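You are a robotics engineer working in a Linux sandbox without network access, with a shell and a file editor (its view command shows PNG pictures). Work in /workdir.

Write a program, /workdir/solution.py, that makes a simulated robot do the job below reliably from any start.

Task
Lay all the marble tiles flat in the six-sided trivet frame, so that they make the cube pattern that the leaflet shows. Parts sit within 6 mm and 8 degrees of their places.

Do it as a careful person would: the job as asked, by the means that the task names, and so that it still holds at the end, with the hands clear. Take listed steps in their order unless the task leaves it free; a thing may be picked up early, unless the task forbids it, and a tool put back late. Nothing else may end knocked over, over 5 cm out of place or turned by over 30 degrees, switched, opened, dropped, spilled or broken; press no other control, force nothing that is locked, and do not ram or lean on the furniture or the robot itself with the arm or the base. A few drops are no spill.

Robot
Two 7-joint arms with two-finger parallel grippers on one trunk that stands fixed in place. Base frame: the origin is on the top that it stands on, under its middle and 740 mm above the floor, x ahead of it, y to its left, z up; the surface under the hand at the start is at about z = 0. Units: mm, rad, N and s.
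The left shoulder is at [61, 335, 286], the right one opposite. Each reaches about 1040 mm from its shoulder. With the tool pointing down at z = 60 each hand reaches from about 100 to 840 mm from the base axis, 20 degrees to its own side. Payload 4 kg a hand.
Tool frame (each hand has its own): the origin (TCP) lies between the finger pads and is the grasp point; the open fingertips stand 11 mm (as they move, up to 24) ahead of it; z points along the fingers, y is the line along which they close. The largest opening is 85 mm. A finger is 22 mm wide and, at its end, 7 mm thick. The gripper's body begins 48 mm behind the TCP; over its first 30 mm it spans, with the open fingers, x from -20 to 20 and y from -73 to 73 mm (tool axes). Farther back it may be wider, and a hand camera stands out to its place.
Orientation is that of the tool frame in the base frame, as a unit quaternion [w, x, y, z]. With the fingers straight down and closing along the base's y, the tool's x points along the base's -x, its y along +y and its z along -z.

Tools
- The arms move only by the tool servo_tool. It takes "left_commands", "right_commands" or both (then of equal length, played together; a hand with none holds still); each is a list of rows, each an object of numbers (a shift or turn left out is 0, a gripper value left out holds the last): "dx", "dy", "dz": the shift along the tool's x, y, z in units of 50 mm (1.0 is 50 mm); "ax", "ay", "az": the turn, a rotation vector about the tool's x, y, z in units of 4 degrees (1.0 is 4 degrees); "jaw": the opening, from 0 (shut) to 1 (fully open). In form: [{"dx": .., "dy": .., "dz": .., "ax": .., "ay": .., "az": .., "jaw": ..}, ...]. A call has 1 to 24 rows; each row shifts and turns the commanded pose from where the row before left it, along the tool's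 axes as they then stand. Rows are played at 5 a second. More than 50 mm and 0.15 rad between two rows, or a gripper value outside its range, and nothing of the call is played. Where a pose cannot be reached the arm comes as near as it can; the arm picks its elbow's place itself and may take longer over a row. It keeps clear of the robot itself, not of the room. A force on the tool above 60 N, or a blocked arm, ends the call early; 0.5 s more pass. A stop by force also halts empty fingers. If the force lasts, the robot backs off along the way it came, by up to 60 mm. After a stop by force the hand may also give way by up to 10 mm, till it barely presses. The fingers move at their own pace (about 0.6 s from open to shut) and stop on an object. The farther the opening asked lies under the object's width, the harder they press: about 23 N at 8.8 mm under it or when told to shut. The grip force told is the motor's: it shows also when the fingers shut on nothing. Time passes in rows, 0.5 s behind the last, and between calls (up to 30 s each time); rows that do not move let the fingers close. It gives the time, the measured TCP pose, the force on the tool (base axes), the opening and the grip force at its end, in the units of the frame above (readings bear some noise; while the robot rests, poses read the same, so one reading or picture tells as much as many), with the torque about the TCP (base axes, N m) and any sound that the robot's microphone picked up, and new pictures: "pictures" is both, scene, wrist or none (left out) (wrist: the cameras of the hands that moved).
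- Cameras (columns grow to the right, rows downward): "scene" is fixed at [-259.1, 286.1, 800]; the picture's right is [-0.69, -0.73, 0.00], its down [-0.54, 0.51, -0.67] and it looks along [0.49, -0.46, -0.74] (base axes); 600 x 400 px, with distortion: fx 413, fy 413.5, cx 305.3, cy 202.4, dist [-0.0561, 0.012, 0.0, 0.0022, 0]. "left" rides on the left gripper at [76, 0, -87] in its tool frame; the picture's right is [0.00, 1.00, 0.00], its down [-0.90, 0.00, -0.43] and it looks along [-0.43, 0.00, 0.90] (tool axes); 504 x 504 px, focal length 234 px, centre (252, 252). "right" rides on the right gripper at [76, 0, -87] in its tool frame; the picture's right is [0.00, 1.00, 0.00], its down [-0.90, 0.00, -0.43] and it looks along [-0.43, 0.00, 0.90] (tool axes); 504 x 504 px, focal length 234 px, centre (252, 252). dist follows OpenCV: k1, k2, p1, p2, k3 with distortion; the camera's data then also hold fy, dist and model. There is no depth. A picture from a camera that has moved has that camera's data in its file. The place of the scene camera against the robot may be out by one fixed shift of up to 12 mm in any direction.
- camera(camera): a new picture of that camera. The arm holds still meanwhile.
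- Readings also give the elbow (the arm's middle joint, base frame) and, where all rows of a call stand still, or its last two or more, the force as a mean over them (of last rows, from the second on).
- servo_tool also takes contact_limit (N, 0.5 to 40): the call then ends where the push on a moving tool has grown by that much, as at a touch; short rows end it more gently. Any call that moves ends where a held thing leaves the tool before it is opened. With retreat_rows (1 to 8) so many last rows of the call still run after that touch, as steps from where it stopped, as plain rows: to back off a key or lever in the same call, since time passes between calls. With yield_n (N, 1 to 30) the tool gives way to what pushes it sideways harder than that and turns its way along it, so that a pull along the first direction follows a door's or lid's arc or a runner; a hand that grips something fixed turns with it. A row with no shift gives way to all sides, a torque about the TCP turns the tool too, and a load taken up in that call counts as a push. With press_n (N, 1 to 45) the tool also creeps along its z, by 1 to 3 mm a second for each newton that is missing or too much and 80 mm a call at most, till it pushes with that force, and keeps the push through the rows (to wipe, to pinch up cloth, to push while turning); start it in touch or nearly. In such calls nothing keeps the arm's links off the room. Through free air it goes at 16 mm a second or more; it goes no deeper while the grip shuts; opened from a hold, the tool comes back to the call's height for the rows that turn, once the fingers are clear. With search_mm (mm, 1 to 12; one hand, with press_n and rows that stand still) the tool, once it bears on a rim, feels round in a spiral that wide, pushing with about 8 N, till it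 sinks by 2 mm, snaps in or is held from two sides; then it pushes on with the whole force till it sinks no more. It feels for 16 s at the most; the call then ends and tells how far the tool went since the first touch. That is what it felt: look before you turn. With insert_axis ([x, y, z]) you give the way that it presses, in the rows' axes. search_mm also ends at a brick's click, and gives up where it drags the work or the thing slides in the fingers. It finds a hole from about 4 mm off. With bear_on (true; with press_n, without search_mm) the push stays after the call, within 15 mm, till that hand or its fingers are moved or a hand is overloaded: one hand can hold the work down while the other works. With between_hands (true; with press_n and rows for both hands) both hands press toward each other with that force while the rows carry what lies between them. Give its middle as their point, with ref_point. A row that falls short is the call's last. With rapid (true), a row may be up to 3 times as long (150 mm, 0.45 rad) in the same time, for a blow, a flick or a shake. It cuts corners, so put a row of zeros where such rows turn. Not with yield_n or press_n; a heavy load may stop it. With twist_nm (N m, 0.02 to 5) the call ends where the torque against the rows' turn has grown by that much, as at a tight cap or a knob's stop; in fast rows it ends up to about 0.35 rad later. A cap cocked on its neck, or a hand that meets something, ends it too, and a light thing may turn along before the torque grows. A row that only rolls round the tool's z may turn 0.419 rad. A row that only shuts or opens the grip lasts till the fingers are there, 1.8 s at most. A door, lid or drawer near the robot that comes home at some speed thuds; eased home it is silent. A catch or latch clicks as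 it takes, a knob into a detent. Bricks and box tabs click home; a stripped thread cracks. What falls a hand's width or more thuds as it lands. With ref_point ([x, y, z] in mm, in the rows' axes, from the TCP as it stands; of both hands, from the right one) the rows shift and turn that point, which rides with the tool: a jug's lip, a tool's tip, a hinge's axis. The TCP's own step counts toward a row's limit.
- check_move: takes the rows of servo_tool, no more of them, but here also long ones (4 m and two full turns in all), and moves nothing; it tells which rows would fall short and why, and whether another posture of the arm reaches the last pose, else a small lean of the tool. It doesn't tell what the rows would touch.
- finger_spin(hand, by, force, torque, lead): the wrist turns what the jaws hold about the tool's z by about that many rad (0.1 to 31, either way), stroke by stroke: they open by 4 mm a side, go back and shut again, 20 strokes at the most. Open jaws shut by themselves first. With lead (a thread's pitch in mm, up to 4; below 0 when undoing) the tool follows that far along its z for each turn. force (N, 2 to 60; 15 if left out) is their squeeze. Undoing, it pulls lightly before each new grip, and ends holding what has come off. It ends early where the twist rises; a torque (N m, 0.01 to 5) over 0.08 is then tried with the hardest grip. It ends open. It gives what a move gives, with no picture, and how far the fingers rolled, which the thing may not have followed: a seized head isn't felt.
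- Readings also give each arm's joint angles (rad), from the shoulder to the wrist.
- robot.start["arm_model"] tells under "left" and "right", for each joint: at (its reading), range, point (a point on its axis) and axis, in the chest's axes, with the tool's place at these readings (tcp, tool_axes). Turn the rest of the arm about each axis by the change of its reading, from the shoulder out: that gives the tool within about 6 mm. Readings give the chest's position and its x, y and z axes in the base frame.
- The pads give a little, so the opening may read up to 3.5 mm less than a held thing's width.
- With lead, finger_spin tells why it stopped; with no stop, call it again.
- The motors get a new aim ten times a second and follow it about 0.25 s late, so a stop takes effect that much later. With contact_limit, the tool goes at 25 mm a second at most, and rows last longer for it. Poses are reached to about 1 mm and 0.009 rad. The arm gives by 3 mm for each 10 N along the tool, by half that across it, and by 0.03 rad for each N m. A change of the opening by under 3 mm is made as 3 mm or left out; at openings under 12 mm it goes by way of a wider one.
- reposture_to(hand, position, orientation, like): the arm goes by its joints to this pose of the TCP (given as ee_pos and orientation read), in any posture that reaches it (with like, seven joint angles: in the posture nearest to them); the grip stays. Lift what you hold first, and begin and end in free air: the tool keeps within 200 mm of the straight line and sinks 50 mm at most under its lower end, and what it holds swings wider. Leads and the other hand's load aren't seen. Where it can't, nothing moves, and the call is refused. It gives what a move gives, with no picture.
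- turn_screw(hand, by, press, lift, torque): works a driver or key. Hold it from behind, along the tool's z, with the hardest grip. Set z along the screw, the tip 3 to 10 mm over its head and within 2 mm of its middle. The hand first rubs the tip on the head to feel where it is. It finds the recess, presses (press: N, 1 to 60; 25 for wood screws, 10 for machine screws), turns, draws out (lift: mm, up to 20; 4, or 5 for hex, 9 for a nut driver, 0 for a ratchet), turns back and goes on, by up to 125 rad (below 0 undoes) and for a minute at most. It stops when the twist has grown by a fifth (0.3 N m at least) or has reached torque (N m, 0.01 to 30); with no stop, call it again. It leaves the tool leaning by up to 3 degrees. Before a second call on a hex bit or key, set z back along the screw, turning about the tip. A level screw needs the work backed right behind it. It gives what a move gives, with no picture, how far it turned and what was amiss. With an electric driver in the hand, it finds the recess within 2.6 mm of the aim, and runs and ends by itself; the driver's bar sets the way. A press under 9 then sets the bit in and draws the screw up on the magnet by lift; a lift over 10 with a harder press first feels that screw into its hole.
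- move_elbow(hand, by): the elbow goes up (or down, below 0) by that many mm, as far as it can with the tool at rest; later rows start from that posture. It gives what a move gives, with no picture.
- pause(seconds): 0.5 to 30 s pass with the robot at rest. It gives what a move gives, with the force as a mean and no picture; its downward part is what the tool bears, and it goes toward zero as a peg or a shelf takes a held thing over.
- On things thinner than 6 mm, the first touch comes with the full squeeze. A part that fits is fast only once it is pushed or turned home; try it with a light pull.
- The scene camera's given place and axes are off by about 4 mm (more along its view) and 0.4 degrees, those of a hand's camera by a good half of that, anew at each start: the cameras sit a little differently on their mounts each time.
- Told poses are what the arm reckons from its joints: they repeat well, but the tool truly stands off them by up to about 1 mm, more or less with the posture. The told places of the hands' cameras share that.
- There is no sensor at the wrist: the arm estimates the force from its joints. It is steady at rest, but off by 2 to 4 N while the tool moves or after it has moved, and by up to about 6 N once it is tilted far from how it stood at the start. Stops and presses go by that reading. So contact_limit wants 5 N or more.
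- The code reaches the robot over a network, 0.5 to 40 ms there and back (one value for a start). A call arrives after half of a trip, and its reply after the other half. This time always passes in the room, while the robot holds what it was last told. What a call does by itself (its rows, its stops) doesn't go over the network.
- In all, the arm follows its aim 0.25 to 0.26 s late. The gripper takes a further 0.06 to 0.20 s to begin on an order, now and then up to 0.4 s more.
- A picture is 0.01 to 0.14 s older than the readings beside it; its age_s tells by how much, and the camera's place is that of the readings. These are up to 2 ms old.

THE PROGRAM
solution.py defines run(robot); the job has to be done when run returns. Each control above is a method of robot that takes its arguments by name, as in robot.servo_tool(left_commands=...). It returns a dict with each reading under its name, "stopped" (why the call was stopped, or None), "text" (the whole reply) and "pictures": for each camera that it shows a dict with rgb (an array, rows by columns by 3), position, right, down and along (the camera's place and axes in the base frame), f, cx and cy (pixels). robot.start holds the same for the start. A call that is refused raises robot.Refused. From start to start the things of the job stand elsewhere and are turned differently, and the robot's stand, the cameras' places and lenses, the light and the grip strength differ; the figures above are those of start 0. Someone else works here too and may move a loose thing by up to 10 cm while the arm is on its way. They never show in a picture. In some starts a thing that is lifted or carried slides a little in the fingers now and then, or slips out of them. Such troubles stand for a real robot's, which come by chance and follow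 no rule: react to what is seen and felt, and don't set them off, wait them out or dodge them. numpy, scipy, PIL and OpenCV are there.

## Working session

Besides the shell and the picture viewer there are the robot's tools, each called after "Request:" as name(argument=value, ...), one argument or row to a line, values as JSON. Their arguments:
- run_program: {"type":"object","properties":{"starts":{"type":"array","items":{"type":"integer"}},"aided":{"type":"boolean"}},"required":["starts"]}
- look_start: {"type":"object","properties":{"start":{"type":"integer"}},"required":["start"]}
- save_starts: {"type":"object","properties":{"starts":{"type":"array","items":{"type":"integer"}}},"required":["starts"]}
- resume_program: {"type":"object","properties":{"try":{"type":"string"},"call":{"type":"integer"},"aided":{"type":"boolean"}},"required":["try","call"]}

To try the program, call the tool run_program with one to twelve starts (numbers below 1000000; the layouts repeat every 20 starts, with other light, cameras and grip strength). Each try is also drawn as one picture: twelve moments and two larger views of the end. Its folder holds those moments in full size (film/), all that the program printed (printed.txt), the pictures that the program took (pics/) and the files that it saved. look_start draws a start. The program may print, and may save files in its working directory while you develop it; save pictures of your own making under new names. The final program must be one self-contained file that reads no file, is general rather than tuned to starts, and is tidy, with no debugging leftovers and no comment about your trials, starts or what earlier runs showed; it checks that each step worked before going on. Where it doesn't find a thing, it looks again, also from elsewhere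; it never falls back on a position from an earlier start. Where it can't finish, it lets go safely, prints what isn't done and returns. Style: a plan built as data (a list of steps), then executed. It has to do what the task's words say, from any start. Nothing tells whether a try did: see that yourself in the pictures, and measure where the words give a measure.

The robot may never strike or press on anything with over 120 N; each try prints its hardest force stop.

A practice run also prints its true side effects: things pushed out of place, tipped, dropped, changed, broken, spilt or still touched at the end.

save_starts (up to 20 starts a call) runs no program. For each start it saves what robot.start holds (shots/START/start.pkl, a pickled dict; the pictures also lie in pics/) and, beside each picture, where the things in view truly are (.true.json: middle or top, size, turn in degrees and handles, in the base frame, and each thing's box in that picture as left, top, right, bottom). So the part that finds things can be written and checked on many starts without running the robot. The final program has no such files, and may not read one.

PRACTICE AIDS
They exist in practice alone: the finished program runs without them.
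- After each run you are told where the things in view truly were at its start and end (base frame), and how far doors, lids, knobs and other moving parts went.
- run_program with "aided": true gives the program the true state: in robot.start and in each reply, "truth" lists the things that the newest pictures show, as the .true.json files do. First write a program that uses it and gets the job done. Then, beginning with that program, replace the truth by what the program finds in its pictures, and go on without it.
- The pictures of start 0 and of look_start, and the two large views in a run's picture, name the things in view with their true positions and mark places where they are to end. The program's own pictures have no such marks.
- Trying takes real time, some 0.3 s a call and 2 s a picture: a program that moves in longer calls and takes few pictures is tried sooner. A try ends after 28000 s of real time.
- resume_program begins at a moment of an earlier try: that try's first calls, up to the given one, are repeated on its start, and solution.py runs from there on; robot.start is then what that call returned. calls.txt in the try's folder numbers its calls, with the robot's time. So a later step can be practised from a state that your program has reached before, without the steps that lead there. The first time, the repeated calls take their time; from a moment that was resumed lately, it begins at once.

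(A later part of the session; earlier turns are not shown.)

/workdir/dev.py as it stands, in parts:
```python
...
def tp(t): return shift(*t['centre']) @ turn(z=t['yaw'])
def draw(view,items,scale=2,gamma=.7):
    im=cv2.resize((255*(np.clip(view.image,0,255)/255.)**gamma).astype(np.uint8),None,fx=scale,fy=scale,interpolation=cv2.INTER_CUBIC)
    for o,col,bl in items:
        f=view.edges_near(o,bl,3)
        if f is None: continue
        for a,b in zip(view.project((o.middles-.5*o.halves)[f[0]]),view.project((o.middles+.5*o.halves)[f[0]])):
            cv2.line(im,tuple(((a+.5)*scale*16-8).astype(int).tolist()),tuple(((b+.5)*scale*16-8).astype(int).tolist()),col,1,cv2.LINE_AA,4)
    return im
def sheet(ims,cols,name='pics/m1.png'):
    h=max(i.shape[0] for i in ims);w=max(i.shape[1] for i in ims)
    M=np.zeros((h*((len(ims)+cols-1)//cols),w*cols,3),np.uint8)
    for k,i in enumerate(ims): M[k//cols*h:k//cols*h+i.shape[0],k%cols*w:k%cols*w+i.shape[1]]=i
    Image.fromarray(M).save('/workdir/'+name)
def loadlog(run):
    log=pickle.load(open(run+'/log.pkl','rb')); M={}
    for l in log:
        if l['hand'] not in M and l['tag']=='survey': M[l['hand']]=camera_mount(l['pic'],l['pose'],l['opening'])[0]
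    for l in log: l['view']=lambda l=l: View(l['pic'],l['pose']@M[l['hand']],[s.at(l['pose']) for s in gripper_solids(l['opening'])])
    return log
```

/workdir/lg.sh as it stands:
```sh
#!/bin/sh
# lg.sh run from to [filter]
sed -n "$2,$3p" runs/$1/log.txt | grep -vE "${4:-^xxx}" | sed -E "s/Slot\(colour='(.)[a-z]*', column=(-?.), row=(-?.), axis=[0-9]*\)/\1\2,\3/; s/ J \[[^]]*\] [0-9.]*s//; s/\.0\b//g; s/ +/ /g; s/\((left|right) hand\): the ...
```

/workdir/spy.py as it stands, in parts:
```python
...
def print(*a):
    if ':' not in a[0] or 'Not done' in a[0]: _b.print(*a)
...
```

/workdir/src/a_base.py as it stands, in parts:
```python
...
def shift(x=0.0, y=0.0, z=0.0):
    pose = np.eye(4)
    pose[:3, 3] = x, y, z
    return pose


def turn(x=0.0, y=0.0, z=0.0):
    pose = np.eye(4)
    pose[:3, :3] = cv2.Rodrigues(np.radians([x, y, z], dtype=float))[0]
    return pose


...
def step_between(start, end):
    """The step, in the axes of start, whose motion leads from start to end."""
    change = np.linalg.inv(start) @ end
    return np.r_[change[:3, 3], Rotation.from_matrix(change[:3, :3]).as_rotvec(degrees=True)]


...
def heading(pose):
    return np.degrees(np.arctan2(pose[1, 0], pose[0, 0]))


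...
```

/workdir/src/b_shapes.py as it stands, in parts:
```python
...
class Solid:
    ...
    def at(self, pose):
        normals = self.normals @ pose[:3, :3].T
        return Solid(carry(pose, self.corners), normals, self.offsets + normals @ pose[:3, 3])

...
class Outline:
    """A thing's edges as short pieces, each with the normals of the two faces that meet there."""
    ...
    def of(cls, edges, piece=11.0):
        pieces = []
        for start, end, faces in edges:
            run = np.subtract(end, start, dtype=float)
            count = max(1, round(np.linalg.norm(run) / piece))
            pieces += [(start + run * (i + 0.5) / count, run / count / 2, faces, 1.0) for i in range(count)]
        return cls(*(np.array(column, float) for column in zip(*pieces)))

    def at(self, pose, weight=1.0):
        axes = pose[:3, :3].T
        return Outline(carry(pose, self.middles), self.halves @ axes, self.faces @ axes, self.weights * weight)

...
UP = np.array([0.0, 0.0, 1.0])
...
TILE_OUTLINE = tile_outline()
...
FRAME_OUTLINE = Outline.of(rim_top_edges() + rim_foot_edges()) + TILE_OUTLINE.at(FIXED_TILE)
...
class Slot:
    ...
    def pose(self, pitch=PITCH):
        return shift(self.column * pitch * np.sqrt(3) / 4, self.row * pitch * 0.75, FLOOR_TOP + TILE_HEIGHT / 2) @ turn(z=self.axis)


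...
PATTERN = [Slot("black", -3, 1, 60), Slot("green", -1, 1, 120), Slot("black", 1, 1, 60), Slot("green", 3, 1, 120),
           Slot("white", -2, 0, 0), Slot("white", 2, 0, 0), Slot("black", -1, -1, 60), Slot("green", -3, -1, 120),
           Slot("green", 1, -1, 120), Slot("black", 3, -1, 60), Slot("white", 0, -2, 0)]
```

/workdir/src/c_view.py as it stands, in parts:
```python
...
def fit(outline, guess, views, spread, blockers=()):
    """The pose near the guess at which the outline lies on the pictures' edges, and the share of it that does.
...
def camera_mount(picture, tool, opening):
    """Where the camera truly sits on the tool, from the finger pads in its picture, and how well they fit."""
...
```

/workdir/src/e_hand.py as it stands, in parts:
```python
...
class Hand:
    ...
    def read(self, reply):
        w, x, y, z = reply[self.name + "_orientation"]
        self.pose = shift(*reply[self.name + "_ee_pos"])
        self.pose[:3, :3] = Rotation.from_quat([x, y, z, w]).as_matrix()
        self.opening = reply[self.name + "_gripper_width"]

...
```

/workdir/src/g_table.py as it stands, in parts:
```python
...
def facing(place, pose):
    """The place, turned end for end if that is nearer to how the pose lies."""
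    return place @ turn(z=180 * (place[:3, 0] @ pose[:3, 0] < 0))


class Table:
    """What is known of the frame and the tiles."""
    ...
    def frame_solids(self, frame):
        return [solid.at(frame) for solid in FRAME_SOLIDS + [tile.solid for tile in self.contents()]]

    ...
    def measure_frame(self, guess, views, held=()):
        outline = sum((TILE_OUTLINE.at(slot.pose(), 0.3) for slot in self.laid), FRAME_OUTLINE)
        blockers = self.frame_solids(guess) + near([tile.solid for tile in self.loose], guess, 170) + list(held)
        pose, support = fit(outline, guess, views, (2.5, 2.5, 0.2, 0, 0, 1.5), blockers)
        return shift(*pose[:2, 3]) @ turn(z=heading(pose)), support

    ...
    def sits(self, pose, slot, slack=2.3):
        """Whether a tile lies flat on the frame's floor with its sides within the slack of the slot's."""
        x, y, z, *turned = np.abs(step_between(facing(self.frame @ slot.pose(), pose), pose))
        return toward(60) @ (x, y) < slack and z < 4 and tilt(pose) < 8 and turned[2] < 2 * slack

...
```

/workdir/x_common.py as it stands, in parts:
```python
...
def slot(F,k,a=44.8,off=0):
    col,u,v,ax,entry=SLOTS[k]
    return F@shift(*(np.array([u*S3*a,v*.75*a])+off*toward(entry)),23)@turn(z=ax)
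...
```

```bash
cd /workdir && echo S7; ./lg.sh 010_start7 238 260 '#[0-9]+ [lr] |pic [0-9]+$'; cat > t10.py <<'E'
exec(open('dev.py').read())
def note(*a): pass
F=shift(345,81)@turn(z=-84); print(step_between(F@PATTERN[1].pose(),facing(shift(371,101,23)@turn(z=-146),F@PATTERN[1].pose())).round(1))
ims=[]
for run,k in (('010_start2',22),('010_start2',24),('010_start7',51),('010_start7',52),('010_start7',-1),('010_start4',-1)):
    log=loadlog('runs/'+run); ims.append(log[k]['pic']['rgb'][:400]); del log
sheet(ims,3)
E
python t10.py
```

```text
S7
 #144 pic 49 ('white' [373 12 41] -80 0)
 frame support 0.7
 cand [373.5 11.5 41.1] 0 0.54 0.75 white
 cand [ 489.2 -102.6 31.9] 80 0.3 0.57 white
 shows b-3,1 [ 0.9 -2.8 0. 0. -0. 4.8] 0.72 None
 shows g-1,1 [ 1. -0.3 -0. -0. 0. -0.9] 0.63 green
 shows w-2,0 [ 0.4 -1.4 -0. 0. 0. 2. ] 0.77 white
 cand [ 488.7 -105.7 38.5] 82 0.37 0.62 black
 cand [508.4 -99.2 41. ] 84 0.31 0.6 black
 shows g-1,1 [ 1. -0.3 0. -0. 0. -1.1] 0.59 green
 shows w-2,0 [ 0.3 -1.4 -0. 0. 0. 2. ] 0.75 white
stock 4 [('white' [374 11 41])] Counter()
FILL w2,0
 #151 check every row is in reach
PICK white [373.5 11.5 41.1] tilt 0 left cost 0.1 open 54 lean 0 True
[-6.   0.9  0.   0.   0.  -2. ]
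```

View /workdir/pics/m1.png

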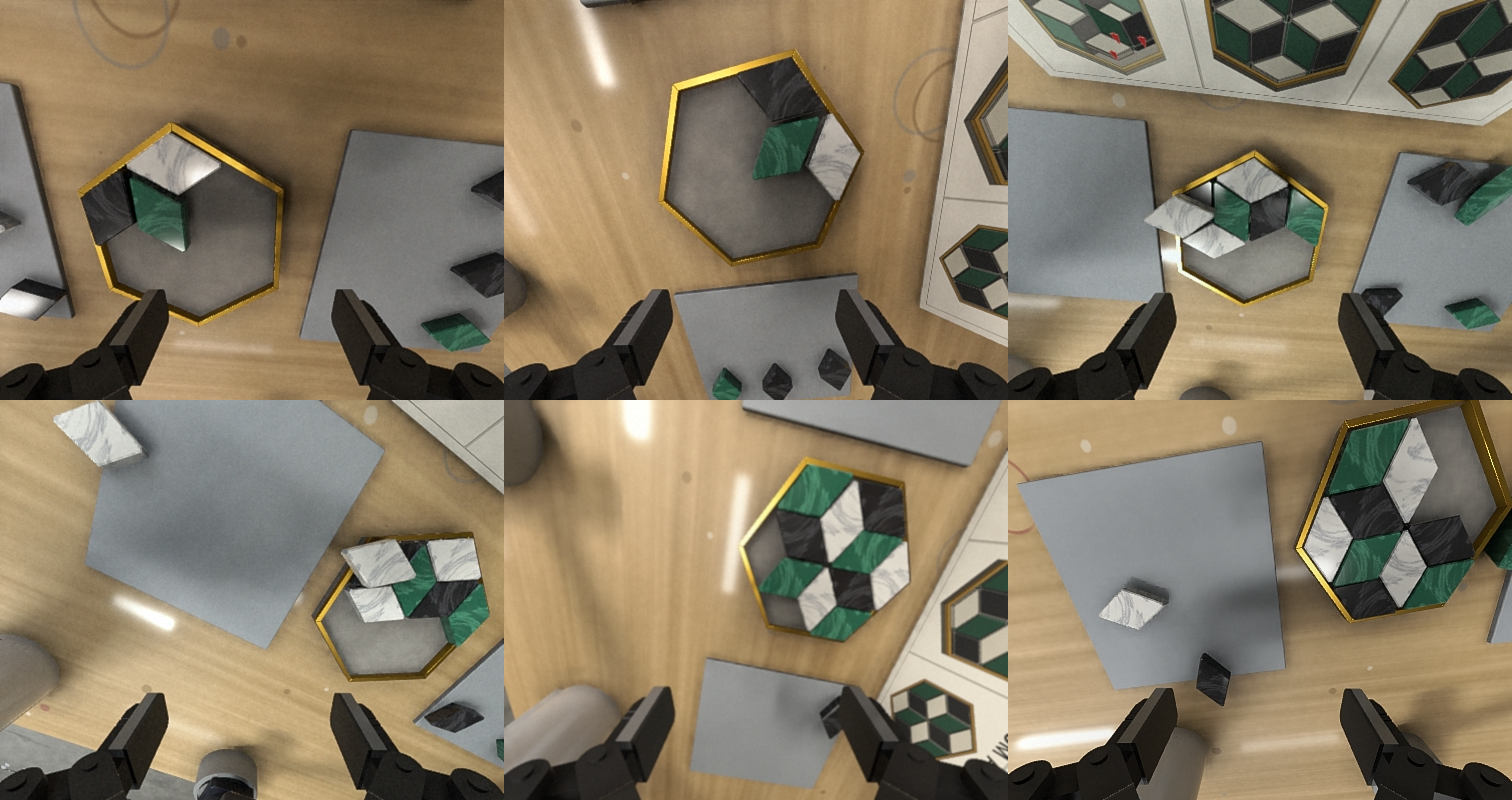

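```bash
cd /workdir && echo S4; ./lg.sh 010_start4 578 640 'pic [0-9]+$|w 8[45]|shows|frame supp|stock|look|check every' | head -22;  echo S5;  ./lg.sh 010_start5 55 90 'pic [0-9]+$|w 8[45]|w 5|shows|frame supp|stock|look|check every' | head -16; echo S6; grep -B4 blocked runs/010_start6/log.txt | cut -c1-260; echo S3; ./lg.sh 010_start3 585 680 'pic [0-9]+$|#[0-9]+ [lr] |shows|frame supp|stock|look|check every|FILL' | head -24
```

```text
S4
FILL g1,-1
PICK green [ 177. -255.9 16.2] tilt 17 left cost 0.7 open 54 lean 5 True
 #329 l 506.8 [167.4 -255.7 100.5] F [0.1 0.6 2] w 54
 confirm [ 2.8 -1. 0.7 -3.8 1.9 -0.1] 0.94 green
 #331 l 507.7 [165.5 -254.6 80.6] F [1.1 0.8 0.2] w 54 left hand out of reach approached as far as the arm can: row 2 (row 2: the arm would meet the o
MISHAP lay tile 9 (green) the left hand didn't get where it was sent
 #332 l 508.9 [159.6 -255 108.8] F [1.2 1.2 0.9] w 54
FILL g1,-1
PICK green [ 176.2 -253.4 17.5] tilt 18 left cost 0.7 open 54 lean 5 True
 #342 l 519.1 [166.1 -253.4 101.7] F [2.3 1 2.1] w 54
 confirm [ 0.1 1. -0.4 -3.3 1.6 0.4] 0.91 green
 #344 l 520 [164.8 -253.7 81.4] F [1.2 0.1 0.3] w 54 left hand out of reach approached as far as the arm can: row 2 (row 2: the arm would meet the oth
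MISHAP lay tile 9 (green) the left hand didn't get where it was sent
 #345 l 521 [160.4 -253.3 99.5] F [0.4 1.4 -0.1] w 54 left hand out of reach approached as far as the arm can: row 2 (row 2: the arm would meet the ro
 #346 l 521.7 [160.6 -254 109.1] F [0.7 0.4 0.2] w 54
FILL g1,-1
 #355 check left hand would fall short: row 6 (row 6: the arm would meet the other arm; short by 19 mm and 0.105 rad; another posture of the arm reach
PICK green [ 175.8 -253.9 15.8] tilt 17 left cost 0.7 open 54 lean 5 True
 #357 l 530.2 [167 -254.4 100.5] F [2.1 0.2 0.5] w 54
 confirm [-0.5 -1.3 0.3 -3.2 2.2 0.4] 0.91 green
 #359 l 531.2 [164.6 -254.3 83.1] F [1.3 0.5 0] w 54 left hand out of reach approached as far as the arm can: row 2 (row 2: the arm would meet the oth
MISHAP lay tile 9 (green) the left hand didn't get where it was sent
S5
 #33 pic 10 ('black' [258 24 33] -118 0)
 cand [256.7 24.5 34.4] 0 0.5 0.59 black
FILL b-3,1
PICK black [256.7 24.5 34.4] tilt 0 right cost 0.1 open 54 lean 0 True
 confirm [-0.6 -0. 0.5 -0. 0. -0.8] 0.76 black
 confirm [ 0.8 0.3 0. -0. -0. 2.1] 0.6 black
 #46 r 81.7 [256.7 25.6 61] F [0.8 -0.2 0.1] w 38.1
 #47 r 83 [249.1 40.8 75.1] F [1.6 1 0.2] w 38.1
 #48 pic 16 ('black' [250 40 48] -122 0)
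 held 0.54 0.82 [0.3 0.2 5.4] [ 0. -1. -0.7] 0
 #49 r 86.2 [244.1 41.9 52.8] F [-0.8 -0.2 5.1] w 38.1
 #50 r 87.3 [248.7 41.8 74.4] F [2 -0.1 0.2] w 38.1
 #51 pic 17 ('black' [250 38 47] -123 5)
 held 0.82 0.81 [-0. -0. -0.] [ 0.3 -1.4 -1.2] 5
 #52 r 90.5 [244 41.9 52.7] F [0.2 -0.9 5.7] w 38.1
 #53 r 91.7 [249 42 75.1] F [-0.3 1.1 -0.5] w 38.1
S6
   #280 r 485.0 [284.5, -187.4, 43.2] F [-0.7, 0.1, 2.3] w 38.1 J [ 2.8 -1.2  1.6  2.5  1.4  1.2 -0.8] 1.8s
   #281 r 487.6 [263.1, -88.1, 104.5] F [-0.6, -0.5, 0.0] w 38.1 J [ 3.1 -1.   1.6  2.2  1.1  1.2 -0.3] 3.3s right hand out of reach, approached as far as the arm can: row 10 (row 10: joint 1 at its end (1 is at the shoulder); short by 22.0 mm and 0.087 rad)
   #282 r 488.3 [263.2, -87.9, 109.8] F [-1.2, 0.6, 1.8] w 38.1 J [ 3.1 -1.   1.6  2.2  1.1  1.2 -0.3] 0.9s
   #283 r 489.1 [263.8, -84.8, 109.5] F [-1.4, 0.0, 0.0] w 38.1 J [ 3.1 -1.   1.6  2.2  1.1  1.2 -0.3] 1.2s right hand out of reach, approached as far as the arm can: row 1 (row 1: joint 1 at its end (1 is at the shoulder); short by 21.0 mm and 0.087 rad)
MISHAP lay tile 7 (black) the way with the tile is blocked
S3
MISHAP lay tile 10 (black) the tile slipped out of the fingers
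 #345 pic 120 ('black' [243 127 19] -9 90)
 cand [242.5 126.6 19.9] 87 0.42 0.64 black
 cand [270.7 20.3 23.1] 0 0.4 0.59 black
 cand [237.3 110.8 23.7] 88 0.37 0.63 None
 cand [232.4 6.5 42.6] 18 0.34 0.49 black
 cand [238. 6. 39.8] 8 0.33 0.62 black
PICK black [243.1 126.3 18. ] tilt 88 right cost 8.8 open 48 lean 87 False
 confirm [ 1.4 0.2 -1.4 -0.8 -0.2 1.7] 0.89 black
 confirm [-0.6 -0.9 -0.1 -0. 0.4 1.3] 0.87 black
PUT DOWN [329. 35. 51.] 40
 #365 pic 126 ('black' [331 34 9] 14 0)
 cand [330.4 33.7 9.2] 0 0.54 0.67 black
 cand [271.6 20.1 30.9] 11 0.42 0.63 black
 cand [237.8 2.3 40.9] 0 0.31 0.43 black
 cand [283.7 -19.8 19.9] 88 0.31 0.43 None
 cand [272. -30.9 23.9] 85 0.3 0.4 black
PICK black [330.4 33.7 9.2] tilt 0 right cost 0.1 open 54 lean 0 True
 confirm [ 0.8 -0.7 -0.2 -0. -0. -0. ] 0.74 black
 confirm [-0.4 0. -0.1 -0. -0. -0.8] 0.72 black
MISHAP lay tile 10 (black) the tile slipped out of the fingers
 #382 pic 132 ('black' [295 66 19] 89 42)
 cand [293.8 66. 20.9] 45 0.54 0.72 black
 cand [270. 19.9 29.4] 19 0.4 0.6 black
```

```bash
cd /workdir && echo S3; W=170 ./lg.sh 010_start3 683 900 'pic [0-9]+$|w [8542][0-9.]*$|w 3[0-9.]*$|shows|frame supp|stock|look|check |FILL|cand|confirm' | head -22; echo S6; ./lg.sh 010_start6 560 590 'pic [0-9]+$|#[0-9]+ [lr] |shows|frame supp|stock|look|check every|FILL' | head -8; ./lg.sh 010_start6 1 600 | grep -E "\('green' \[(32|35)" | head -4; for r in "3 87 190" "4 222 290" "6 306 360"; do set -- $r; echo S$1; ./lg.sh 010_start$1 $2 $3 'pic [0-9]+$|#[0-9]+ [lr] |shows|frame supp|look|check every|FILL|confirm|held' | grep -A5 slipped | tail -5; done
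```

```text
S3
 #398 r 621.9 [290 31.5 136.2] F [-0.6 0.2 -1.5] w 85.1 hardest press of base trunk or arm so far: 66 N stops so far: 1
 #400 r 624.1 [229 14.9 188.5] F [0.3 0 -1.6] w 85.1 hardest press of base trunk or arm so far: 66 N stops so far: 1
 #402 r 628.2 [249.3 -540.9 298.5] F [0.3 0.3 -1.1] w 85.1 hardest press of base trunk or arm so far: 66 N stops so far: 1
PICK black [294.2 66.1 19.5] tilt 43 left cost 3.2 open 48 lean 4 True
 #404 l 632.9 [318.5 73.6 95.8] F [1.1 -0.6 -2.5] w 48 hardest press of base trunk or arm so far: 66 N stops so far: 1
 #406 l 634 [319 73.7 54.8] F [0.5 -1.3 -2.2] w 48 hardest press of base trunk or arm so far: 66 N stops so far: 1
 #407 l 635.6 [307.7 69.8 40] F [1 -1.5 -2] w 48 hardest press of base trunk or arm so far: 66 N stops so far: 1
 #409 l 638 [307.9 69.7 40.2] F [1.7 0.2 1.1] w 38.1 hardest press of base trunk or arm so far: 66 N stops so far: 1
 #410 l 641.7 [256.6 74.4 75.4] F [0.8 0.4 -0.8] w 38.1 left hand out of reach approached as far as the arm can: row 13 (row 13: joint 1 at its end (1 is at the shoulder)
 #411 l 642.4 [256.7 74.4 87.5] F [0.8 0.1 -2] w 38.1 hardest press of base trunk or arm so far: 66 N stops so far: 1
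 #412 l 643.1 [255.6 74.7 86.2] F [0.5 -1 -1.9] w 38.1 left hand out of reach approached as far as the arm can: row 1 (row 1: joint 1 at its end (1 is at the shoulder); s
MISHAP lay tile 10 (black) the way with the tile is blocked
PUT DOWN False -3
 #433 l 647.5 [257.3 74.1 82.3] F [0.4 0.2 -2] w 38.1 left hand out of reach approached as far as the arm can: row 2 (row 2: joint 1 at its end (1 is at the shoulder); sh
 #434 l 649 [257.3 74.2 82.2] F [0.5 0.3 -1.6] w 45.1 hardest press of base trunk or arm so far: 66 N stops so far: 1
 #435 l 650.1 [258 75.5 110.7] F [-0.4 0.8 -2.2] w 45.1 hardest press of base trunk or arm so far: 66 N stops so far: 1
 #436 l 651.3 [173 109.3 169.3] F [1 -0.1 -1.4] w 85.1 hardest press of base trunk or arm so far: 66 N stops so far: 1
 #437 pic 143 ('black' [274 124 19] 161 90)
 #438 l 652.7 [278.7 138.6 181] F [-0.6 0.6 -1.3] w 85.1 hardest press of base trunk or arm so far: 66 N stops so far: 1
 #440 l 654 [255.5 61.8 170.4] F [0.6 0 -2.1] w 85.1 left hand out of reach approached as far as the arm can: row 4 (row 4: joint 1 at its end (1 is at the shoulder); sho
 #442 l 656 [173.8 145 130.3] F [1.5 0.7 -1.9] w 85.1 hardest press of base trunk or arm so far: 66 N stops so far: 1
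PICK black [274.2 124.6 18.6] tilt 88 left cost 8.5 open 54 lean 88 False
S6
 #332 pic 114 ('green' [244 48 77] 33 0)
 held 0.66 0.83 [0. 0.1 0.1] [ 0.3 -0.4 -1.4] 0
 #334 pic 115 ('green' [245 44 29] 33 0) ('black' [248 5 23] 153 180)
 held 0.77 0.76 [-0.4 -0. -0.1] [ 0.9 -0.2 -1.6] 0
 #337 pic 116 ('green' [245 45 23] 33 0)
PICK green [535.3 -0.9 29.3] tilt 53 right cost 3 open 54 lean 29 False
 confirm [-2.5 -5.6 0.6 2. 3.2 0. ] 0.49 black
MISHAP lay tile 9 (green) the green tile isn't where it was seen
survey [('green' [190 -305 17]) ('black' [217 148 17]) ('green' [358 327 17]) ('black' [288 -167 17]) ('white' [292 275 17]) ('black' [373 -200 17]) (
 #112 pic 38 ('green' [320 192 27] 88 90)
stock 3 [('white' [292 275 17]) ('white' [288 165 17]) ('white' [365 163 17]) ('green' [320 191 27])] Counter()
S3
 #61 pic 20 ('black' [183 11 41] 136 0)
 cand [183. 11.8 40.9] 0 0.36 0.6 black
 cand [166.8 -27.9 40.9] 0 0.33 0.44 black
stock 1 [('black' [183 12 41])] Counter({'green': 1})
stock 1 [('black' [183 11 41])] Counter({'green': 1})
S4
 #142 pic 48 ('white' [284 75 41] 26 0)
 cand [283.1 74.7 41.5] 0 0.62 0.72 white
stock 3 [('white' [283 75 42])] Counter({'black': 1})
stock 3 [('white' [283 74 41])] Counter({'black': 1})
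 cand [182. 243.8 17.1] 0 0.63 0.81 black
S6
 #193 pic 64 ('white' [283 43 41] -83 0)
 cand [282.2 43.3 41.3] 0 0.6 0.67 white
stock 4 [('white' [288 165 17]) ('white' [282 43 41])] Counter({'white': 1})
 cand [348.6 -8.8 41. ] 0 0.31 0.43 white
stock 4 [('white' [288 165 17]) ('white' [282 43 41])] Counter({'white': 1})
```

```bash
cd /workdir && grep -m1 -B3 "hardest press" runs/010_start3/log.txt | cut -c1-330; echo; grep -c "hardest press" runs/010*/log.txt; grep -B5 -E "stopped in row.*(above|overload|blocked|60 N)" runs/010_start4/log.txt | cut -c1-250 | head -14; grep -h "stopped" runs/010*/log.txt | sed -E 's/.*stopped in row [0-9]+ \([a-z]* hand\)//; s/[0-9.]+/N/g' | cut -c1-100 | sort | uniq -c; grep -oh "row [0-9]*: [a-z0-9' ]*" runs/010*/log.txt | sed 's/row [0-9]*: //' | sort | uniq -c
```

```text
   #390 r 613.1 [323.5, 74.4, 95.4] F [2.0, -0.1, -1.1] w 54.4 J [ 1.   1.2  0.6  0.8 -0.7  2.   0.4] 2.9s
   #391 pic 136
   confirm [ 3.1 -1.6  1.3  3.6  3.4 -0.5] 0.75 black
   #392 r 614.4 [340.3, 88.4, 85.6] F [1.0, -1.0, -0.3] w 54.4 J [ 0.9  1.3  0.5  0.7 -0.7  2.   0.3] 1.7s the right forearm leant on something, up to 67 N hardest press of base, trunk or arm so far: 66 N stops so far: 1 stopped in row 2 (right hand): the arm was blocked (forearm on something outside); the commanded pose is now 

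runs/010_start2/log.txt:0
runs/010_start3/log.txt:81
runs/010_start4/log.txt:0
runs/010_start5/log.txt:0
runs/010_start6/log.txt:0
runs/010_start7/log.txt:0
stock 7 [('green', [382.0, 74.0, 35.0])] Counter({'green': 1})
   #717 l 1102.1 [288.7, 332.2, 299.8] F [1.1, 1.2, 1.4] w 85.2 J [ 1.6 -0.6  0.9  2.1  0.4  1.4 -0.7] 13.6s stops so far: 1, the hardest at 67 N
   #718 pic 267
   #719 l 1104.3 [343.8, 147.1, 280.8] F [1.1, 1.5, 0.0] w 85.2 J [ 2.4 -0.3  1.6  1.9  0.2  1.2 -0.7] 2.3s left hand out of reach, approached as far as the arm can: row 6 (row 6: the arm would meet the other arm; short by 7.0 mm and 0.0 rad) stops s
   #720 pic 268
   #721 l 1105.9 [259.1, 140.6, 268.7] F [0.6, 1.5, 1.3] w 85.2 J [ 2.1 -0.2  1.1  2.1  0.3  1.1 -1.2] 1.6s stops so far: 3, the hardest at 67 N stopped in row 4 (right hand): the arm was blocked (hand on the other arm); the commanded pose is now the
      1 : the arm was blocked (forearm on something outside); the commanded pose is now the measured one
      1 : the arm was blocked (hand on the other arm); the commanded pose is now the measured one
     51 : the force on the tool changed by as much as was asked; the commanded pose now lies on the row's li
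      2 : the force on the tool passed its limit at N N (the readings are from after the stop) (hand on the 
      3 : the held thing left the tool; the commanded pose is now the measured one
     92 joint 1 at its end 
      2 joint 6
      9 joint 6 at its end 
     13 the arm would meet the other arm
      9 the arm would meet the robot's body
```

View /workdir/runs/010_start3/film.png

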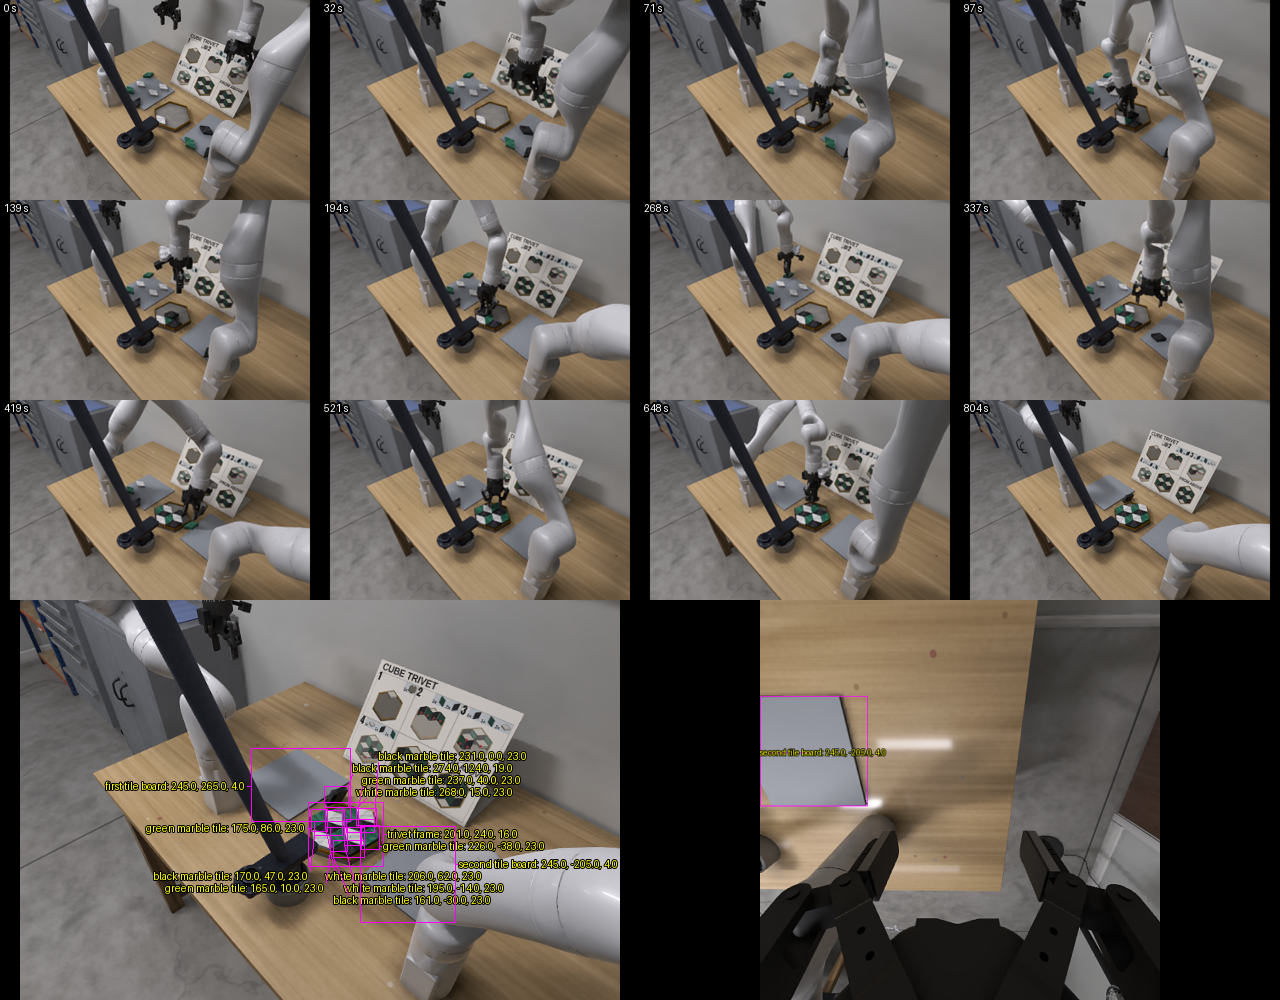

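```bash
cd /workdir && cat > t11.py <<'E'
exec(open('dev.py').read())
def note(*a): pass
ims=[]
for run in ('009_start0','009_start3','009_start8','009_start1'):
    log=loadlog('runs/'+run)[:8]; V=[l['view']() for l in log]
    t=[t for l in log for t in l['truth'] if 'leaflet' in t['name']] or [dict(centre=[603,119,133],yaw=-84)]; t=t[0]
    L=shift(*t['centre'][:2])@turn(z=t['yaw']+90)@shift(-96.5)
    O=Outline.of([((0,-205,0),(0,205,0),(UP,UP))]+[((5,y,0),(200,y,0),(UP,UP)) for y in(-210,210)],piece=20)
    P,s=fit(O,L@turn(y=-63),V,(1,2,1,.1,4,.5)); print(step_between(L,P).round(1),round(s,2))
    ims.append(draw(V[1 if t['centre'][1]>0 else 5],[(O.at(P),(255,0,0),[])],scale=1,gamma=1)[:200])
sheet(ims,2)
E
sed -i "s/if l\['hand'\] not in M and l\['tag'\]=='survey'/if l['hand'] not in M and l['tag']!='start'/" dev.py; python t11.py
```

```text
[ -0.5   2.4   1.9   0.3 -59.9  -0.6] 0.76
[  0.    1.    4.3  -0.1 -60.1  -0.5] 0.78
[  1.5   0.8   0.8  -0.2 -64.1   0.5] 0.91
[  1.   -0.6   3.    0.1 -62.1  -0.1] 0.75
```

View /workdir/pics/m1.png

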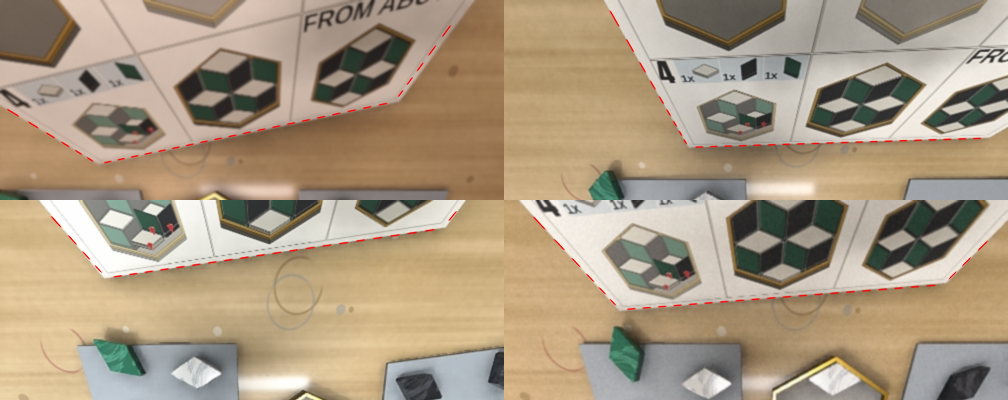

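```bash
cd /workdir && echo S4; ./lg.sh 010_start4 484 560 'pic [0-9]+$|w [85][0-9.]*$|shows|frame supp|look|check |FILL' | head -20; echo S7; ./lg.sh 010_start7 715 765 'pic [0-9]+$|#[0-9]+ [lr] |frame supp|look|check |FILL|shows [wg]' | grep -A12 slipped | head -12
```

```text
S4
INJECTED
 #278 r 426.6 [265.2 -2.2 71.8] F [1.3 -0.7 -0.1] w 0
MISHAP lay tile 8 (green) the tile slipped out of the fingers
 #279 r 427.8 [265.1 -1.7 110.8] F [-0.4 -0.4 1] w 55.2
 #280 r 431.3 [194 -112.1 199.2] F [-0.3 -0.7 -0.8] w 85.2
 #281 pic 102 ('green' [269 -2 28] -56 17)
 #282 r 433.2 [232.6 47.6 155.3] F [-0.8 -0.4 0.4] w 85.2
 #284 r 434.5 [234.6 -58.6 147.5] F [0.9 -0.4 -0.7] w 85.2
 #286 r 436.6 [220.4 -22.4 146.7] F [-0.4 -2.1 -0.7] w 85.2
 cand [267.7 -1.2 29.6] 17 0.57 0.69 green
stock 7 [('green' [268 -1 30])] Counter()
MISHAP lay tile 8 (green) no green tile can be gripped
 #288 r 447 [229.8 -88.4 225.7] F [-0.7 -1.1 0] w 85.2
 #290 r 449.1 [253.4 48.9 172.3] F [-0.2 -1.7 -0.6] w 85.2
 #292 r 451.6 [227.3 -23 175.5] F [-0.8 -0.7 -0.2] w 85.2
 #294 r 454.5 [220.6 -99.8 203.7] F [0.2 -1 -0.2] w 85.2
 frame search [324.5 37. ] 2.6 0.58
stock 7 [('green' [267 -2 33])] Counter()
PICK green [267.4 -1.7 32.8] tilt 16 right cost 4.8 open 54 lean 13 True
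 #297 r 459.8 [275.6 6.7 118.7] F [-0.5 0 0] w 54
S7
MISHAP lay tile 9 (green) the tile slipped out of the fingers
 #438 pic 133 ('green' [308 -79 23] -149 0)
 frame search [344.6 -58.7] -90.2 0.5
 cand [306.6 -79.3 22.9] 0 0.48 0.53 green
 shows b1,1 [-0.7 0. 0.3 -0. -0. 3.7] 0.51 black
 shows w-2,0 [-1. -0.7 -0.1 0. -0. -0.3] 0.58 white
 shows w2,0 [-0.7 -0.6 0.4 -0. -0. 1.5] 0.57 white
 shows b-1,-1 [1.2 0. 0. 0. 0. 0.7] 0.56 black
 shows g-3,-1 [ 0.3 0.5 -0.2 0. -0. -0.7] 0.63 green
 cand [378.3 -0.7 24.2] 10 0.57 0.59 black
 cand [377.1 -77.1 26. ] 6 0.56 0.65 black
 cand [ 311.1 -115.9 22.9] 0 0.41 0.65 black
```

```bash
cd /workdir && cat > t12.py <<'E'
exec(open('dev.py').read())
def note(*a): pass
import sys
for run,ks in (('010_start4',range(102,110)),('010_start7',range(133,137))):
    log=loadlog('runs/'+run)
    for k in ks:
        l=log[k]; v=l['view'](); tr=l['truth']
        F=shift(z=-16)@tp([t for t in tr if 'frame' in t['name']][0]); T=Table(); T.frame=F
        T.laid=[s for s in PATTERN if any('marble' in t['name'] and T.sits(tp(t),s) for t in tr)]
        P,s=T.measure_frame(F,[v]); p=l['pic']
        C=shift(*p['position']); C[:3,:3]=Rotation.from_matrix(np.column_stack([p['right'],p['down'],p['along']])).as_matrix()
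        O=sum((TILE_OUTLINE.at(slot.pose(), 0.3) for slot in T.laid), FRAME_OUTLINE)
        Q,s2=fit(O,P,[v],(3,3,3,.5,.5,1),T.frame_solids(F))
        print(run,k,l['hand'][0],l['pose'][:3,3].round(),round(heading(l['pose'])),(P-F)[:2,3].round(1),round(s,2),(Q-F)[:3,3].round(1),round(s2,2),'told',(np.linalg.inv(l['pose'])@C)[:3,3].round(1),'cal',camera_mount(p,l['pose'],l['opening'])[0][:3,3].round(1),(np.linalg.inv(l['pose'])@v.pose)[:3,3].round(1),p['f'],p.get('age_s'))
    del log
E
python t12.py
```

```text
010_start4 102 r [ 194. -112.  199.] -17 [-1.5 -0.2] 0.79 [-1.4  0.1 -0.6] 0.79 told [ 74.6  -0.2 -87.1] cal [ 74.1   1.6 -89. ] [ 74.2   1.5 -89. ] 234.5 0.104
010_start4 103 r [233.  48. 155.] 27 [-0.7  0.2] 0.74 [-0.7  0.2  0. ] 0.77 told [ 74.9  -1.  -87.2] cal [ 74.1   1.4 -89. ] [ 74.2   1.5 -89. ] 234.5 0.079
010_start4 104 r [235. -59. 148.] 50 [-0.6 -0.2] 0.71 [-0.5 -0.1  1.1] 0.73 told [ 75.6  -0.8 -86.7] cal [ 74.1   1.6 -89. ] [ 74.2   1.5 -89. ] 234.5 0.094
010_start4 105 r [220. -22. 147.] 108 [0.6 0.2] 0.73 [0.4 0.2 0.8] 0.73 told [ 76.5  -0.9 -86.9] cal [ 74.2   1.7 -89. ] [ 74.2   1.5 -89. ] 234.5 0.087
010_start4 106 r [230. -88. 226.] -16 [-2.2 -1.1] 0.77 [-2.1 -0.8 -0.8] 0.78 told [ 74.3  -0.4 -86.7] cal [ 74.1   1.5 -89. ] [ 74.2   1.5 -89. ] 234.5 0.086
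010_start4 107 r [253.  49. 172.] -2 [-0.8  0.6] 0.7 [-0.8  0.6  0.3] 0.71 told [ 74.7  -0.4 -87. ] cal [ 74.1   1.6 -89. ] [ 74.2   1.5 -89. ] 234.5 0.096
010_start4 108 r [227. -23. 176.] 67 [-1.  -0.8] 0.76 [-0.9 -0.8 -0.2] 0.77 told [ 75.5  -1.  -86.9] cal [ 74.1   1.6 -89. ] [ 74.2   1.5 -89. ] 234.5 0.09
010_start4 109 r [ 221. -100.  204.] 124 [0.7 0. ] 0.8 [ 0.7 -0.   0.6] 0.81 told [ 76.6  -0.8 -86.9] cal [ 74.2   1.8 -89.1] [ 74.2   1.5 -89. ] 234.5 0.079
010_start7 133 r [ 312. -193.  204.] 6 [-0.2 -0. ] 0.67 [-0.1 -0.4  0.8] 0.67 told [ 74.8   0.1 -86.9] cal [ 73.5  -0.4 -86.7] [ 73.4  -0.3 -86.6] 234.5 0.113
010_start7 134 r [250. -57. 174.] 17 [ 0.5 -0.9] 0.71 [ 0.6 -0.9  0.2] 0.71 told [ 75.2   0.2 -87.2] cal [ 73.4  -0.2 -86.8] [ 73.4  -0.3 -86.6] 234.5 0.122
010_start7 135 r [199.  -6. 186.] 61 [-1.4  1. ] 0.74 [-0.8  0.6 -1.8] 0.82 told [ 75.   -0.6 -87.2] cal [ 73.5  -0.4 -86.8] [ 73.4  -0.3 -86.6] 234.5 0.132
010_start7 136 r [ 243. -150.  210.] 126 [ 2.1 -1.5] 0.8 [ 2.2 -1.6  0.5] 0.81 told [ 75.8  -0.9 -87.1] cal [ 73.5  -0.4 -86.8] [ 73.4  -0.3 -86.6] 234.5 0.117
```

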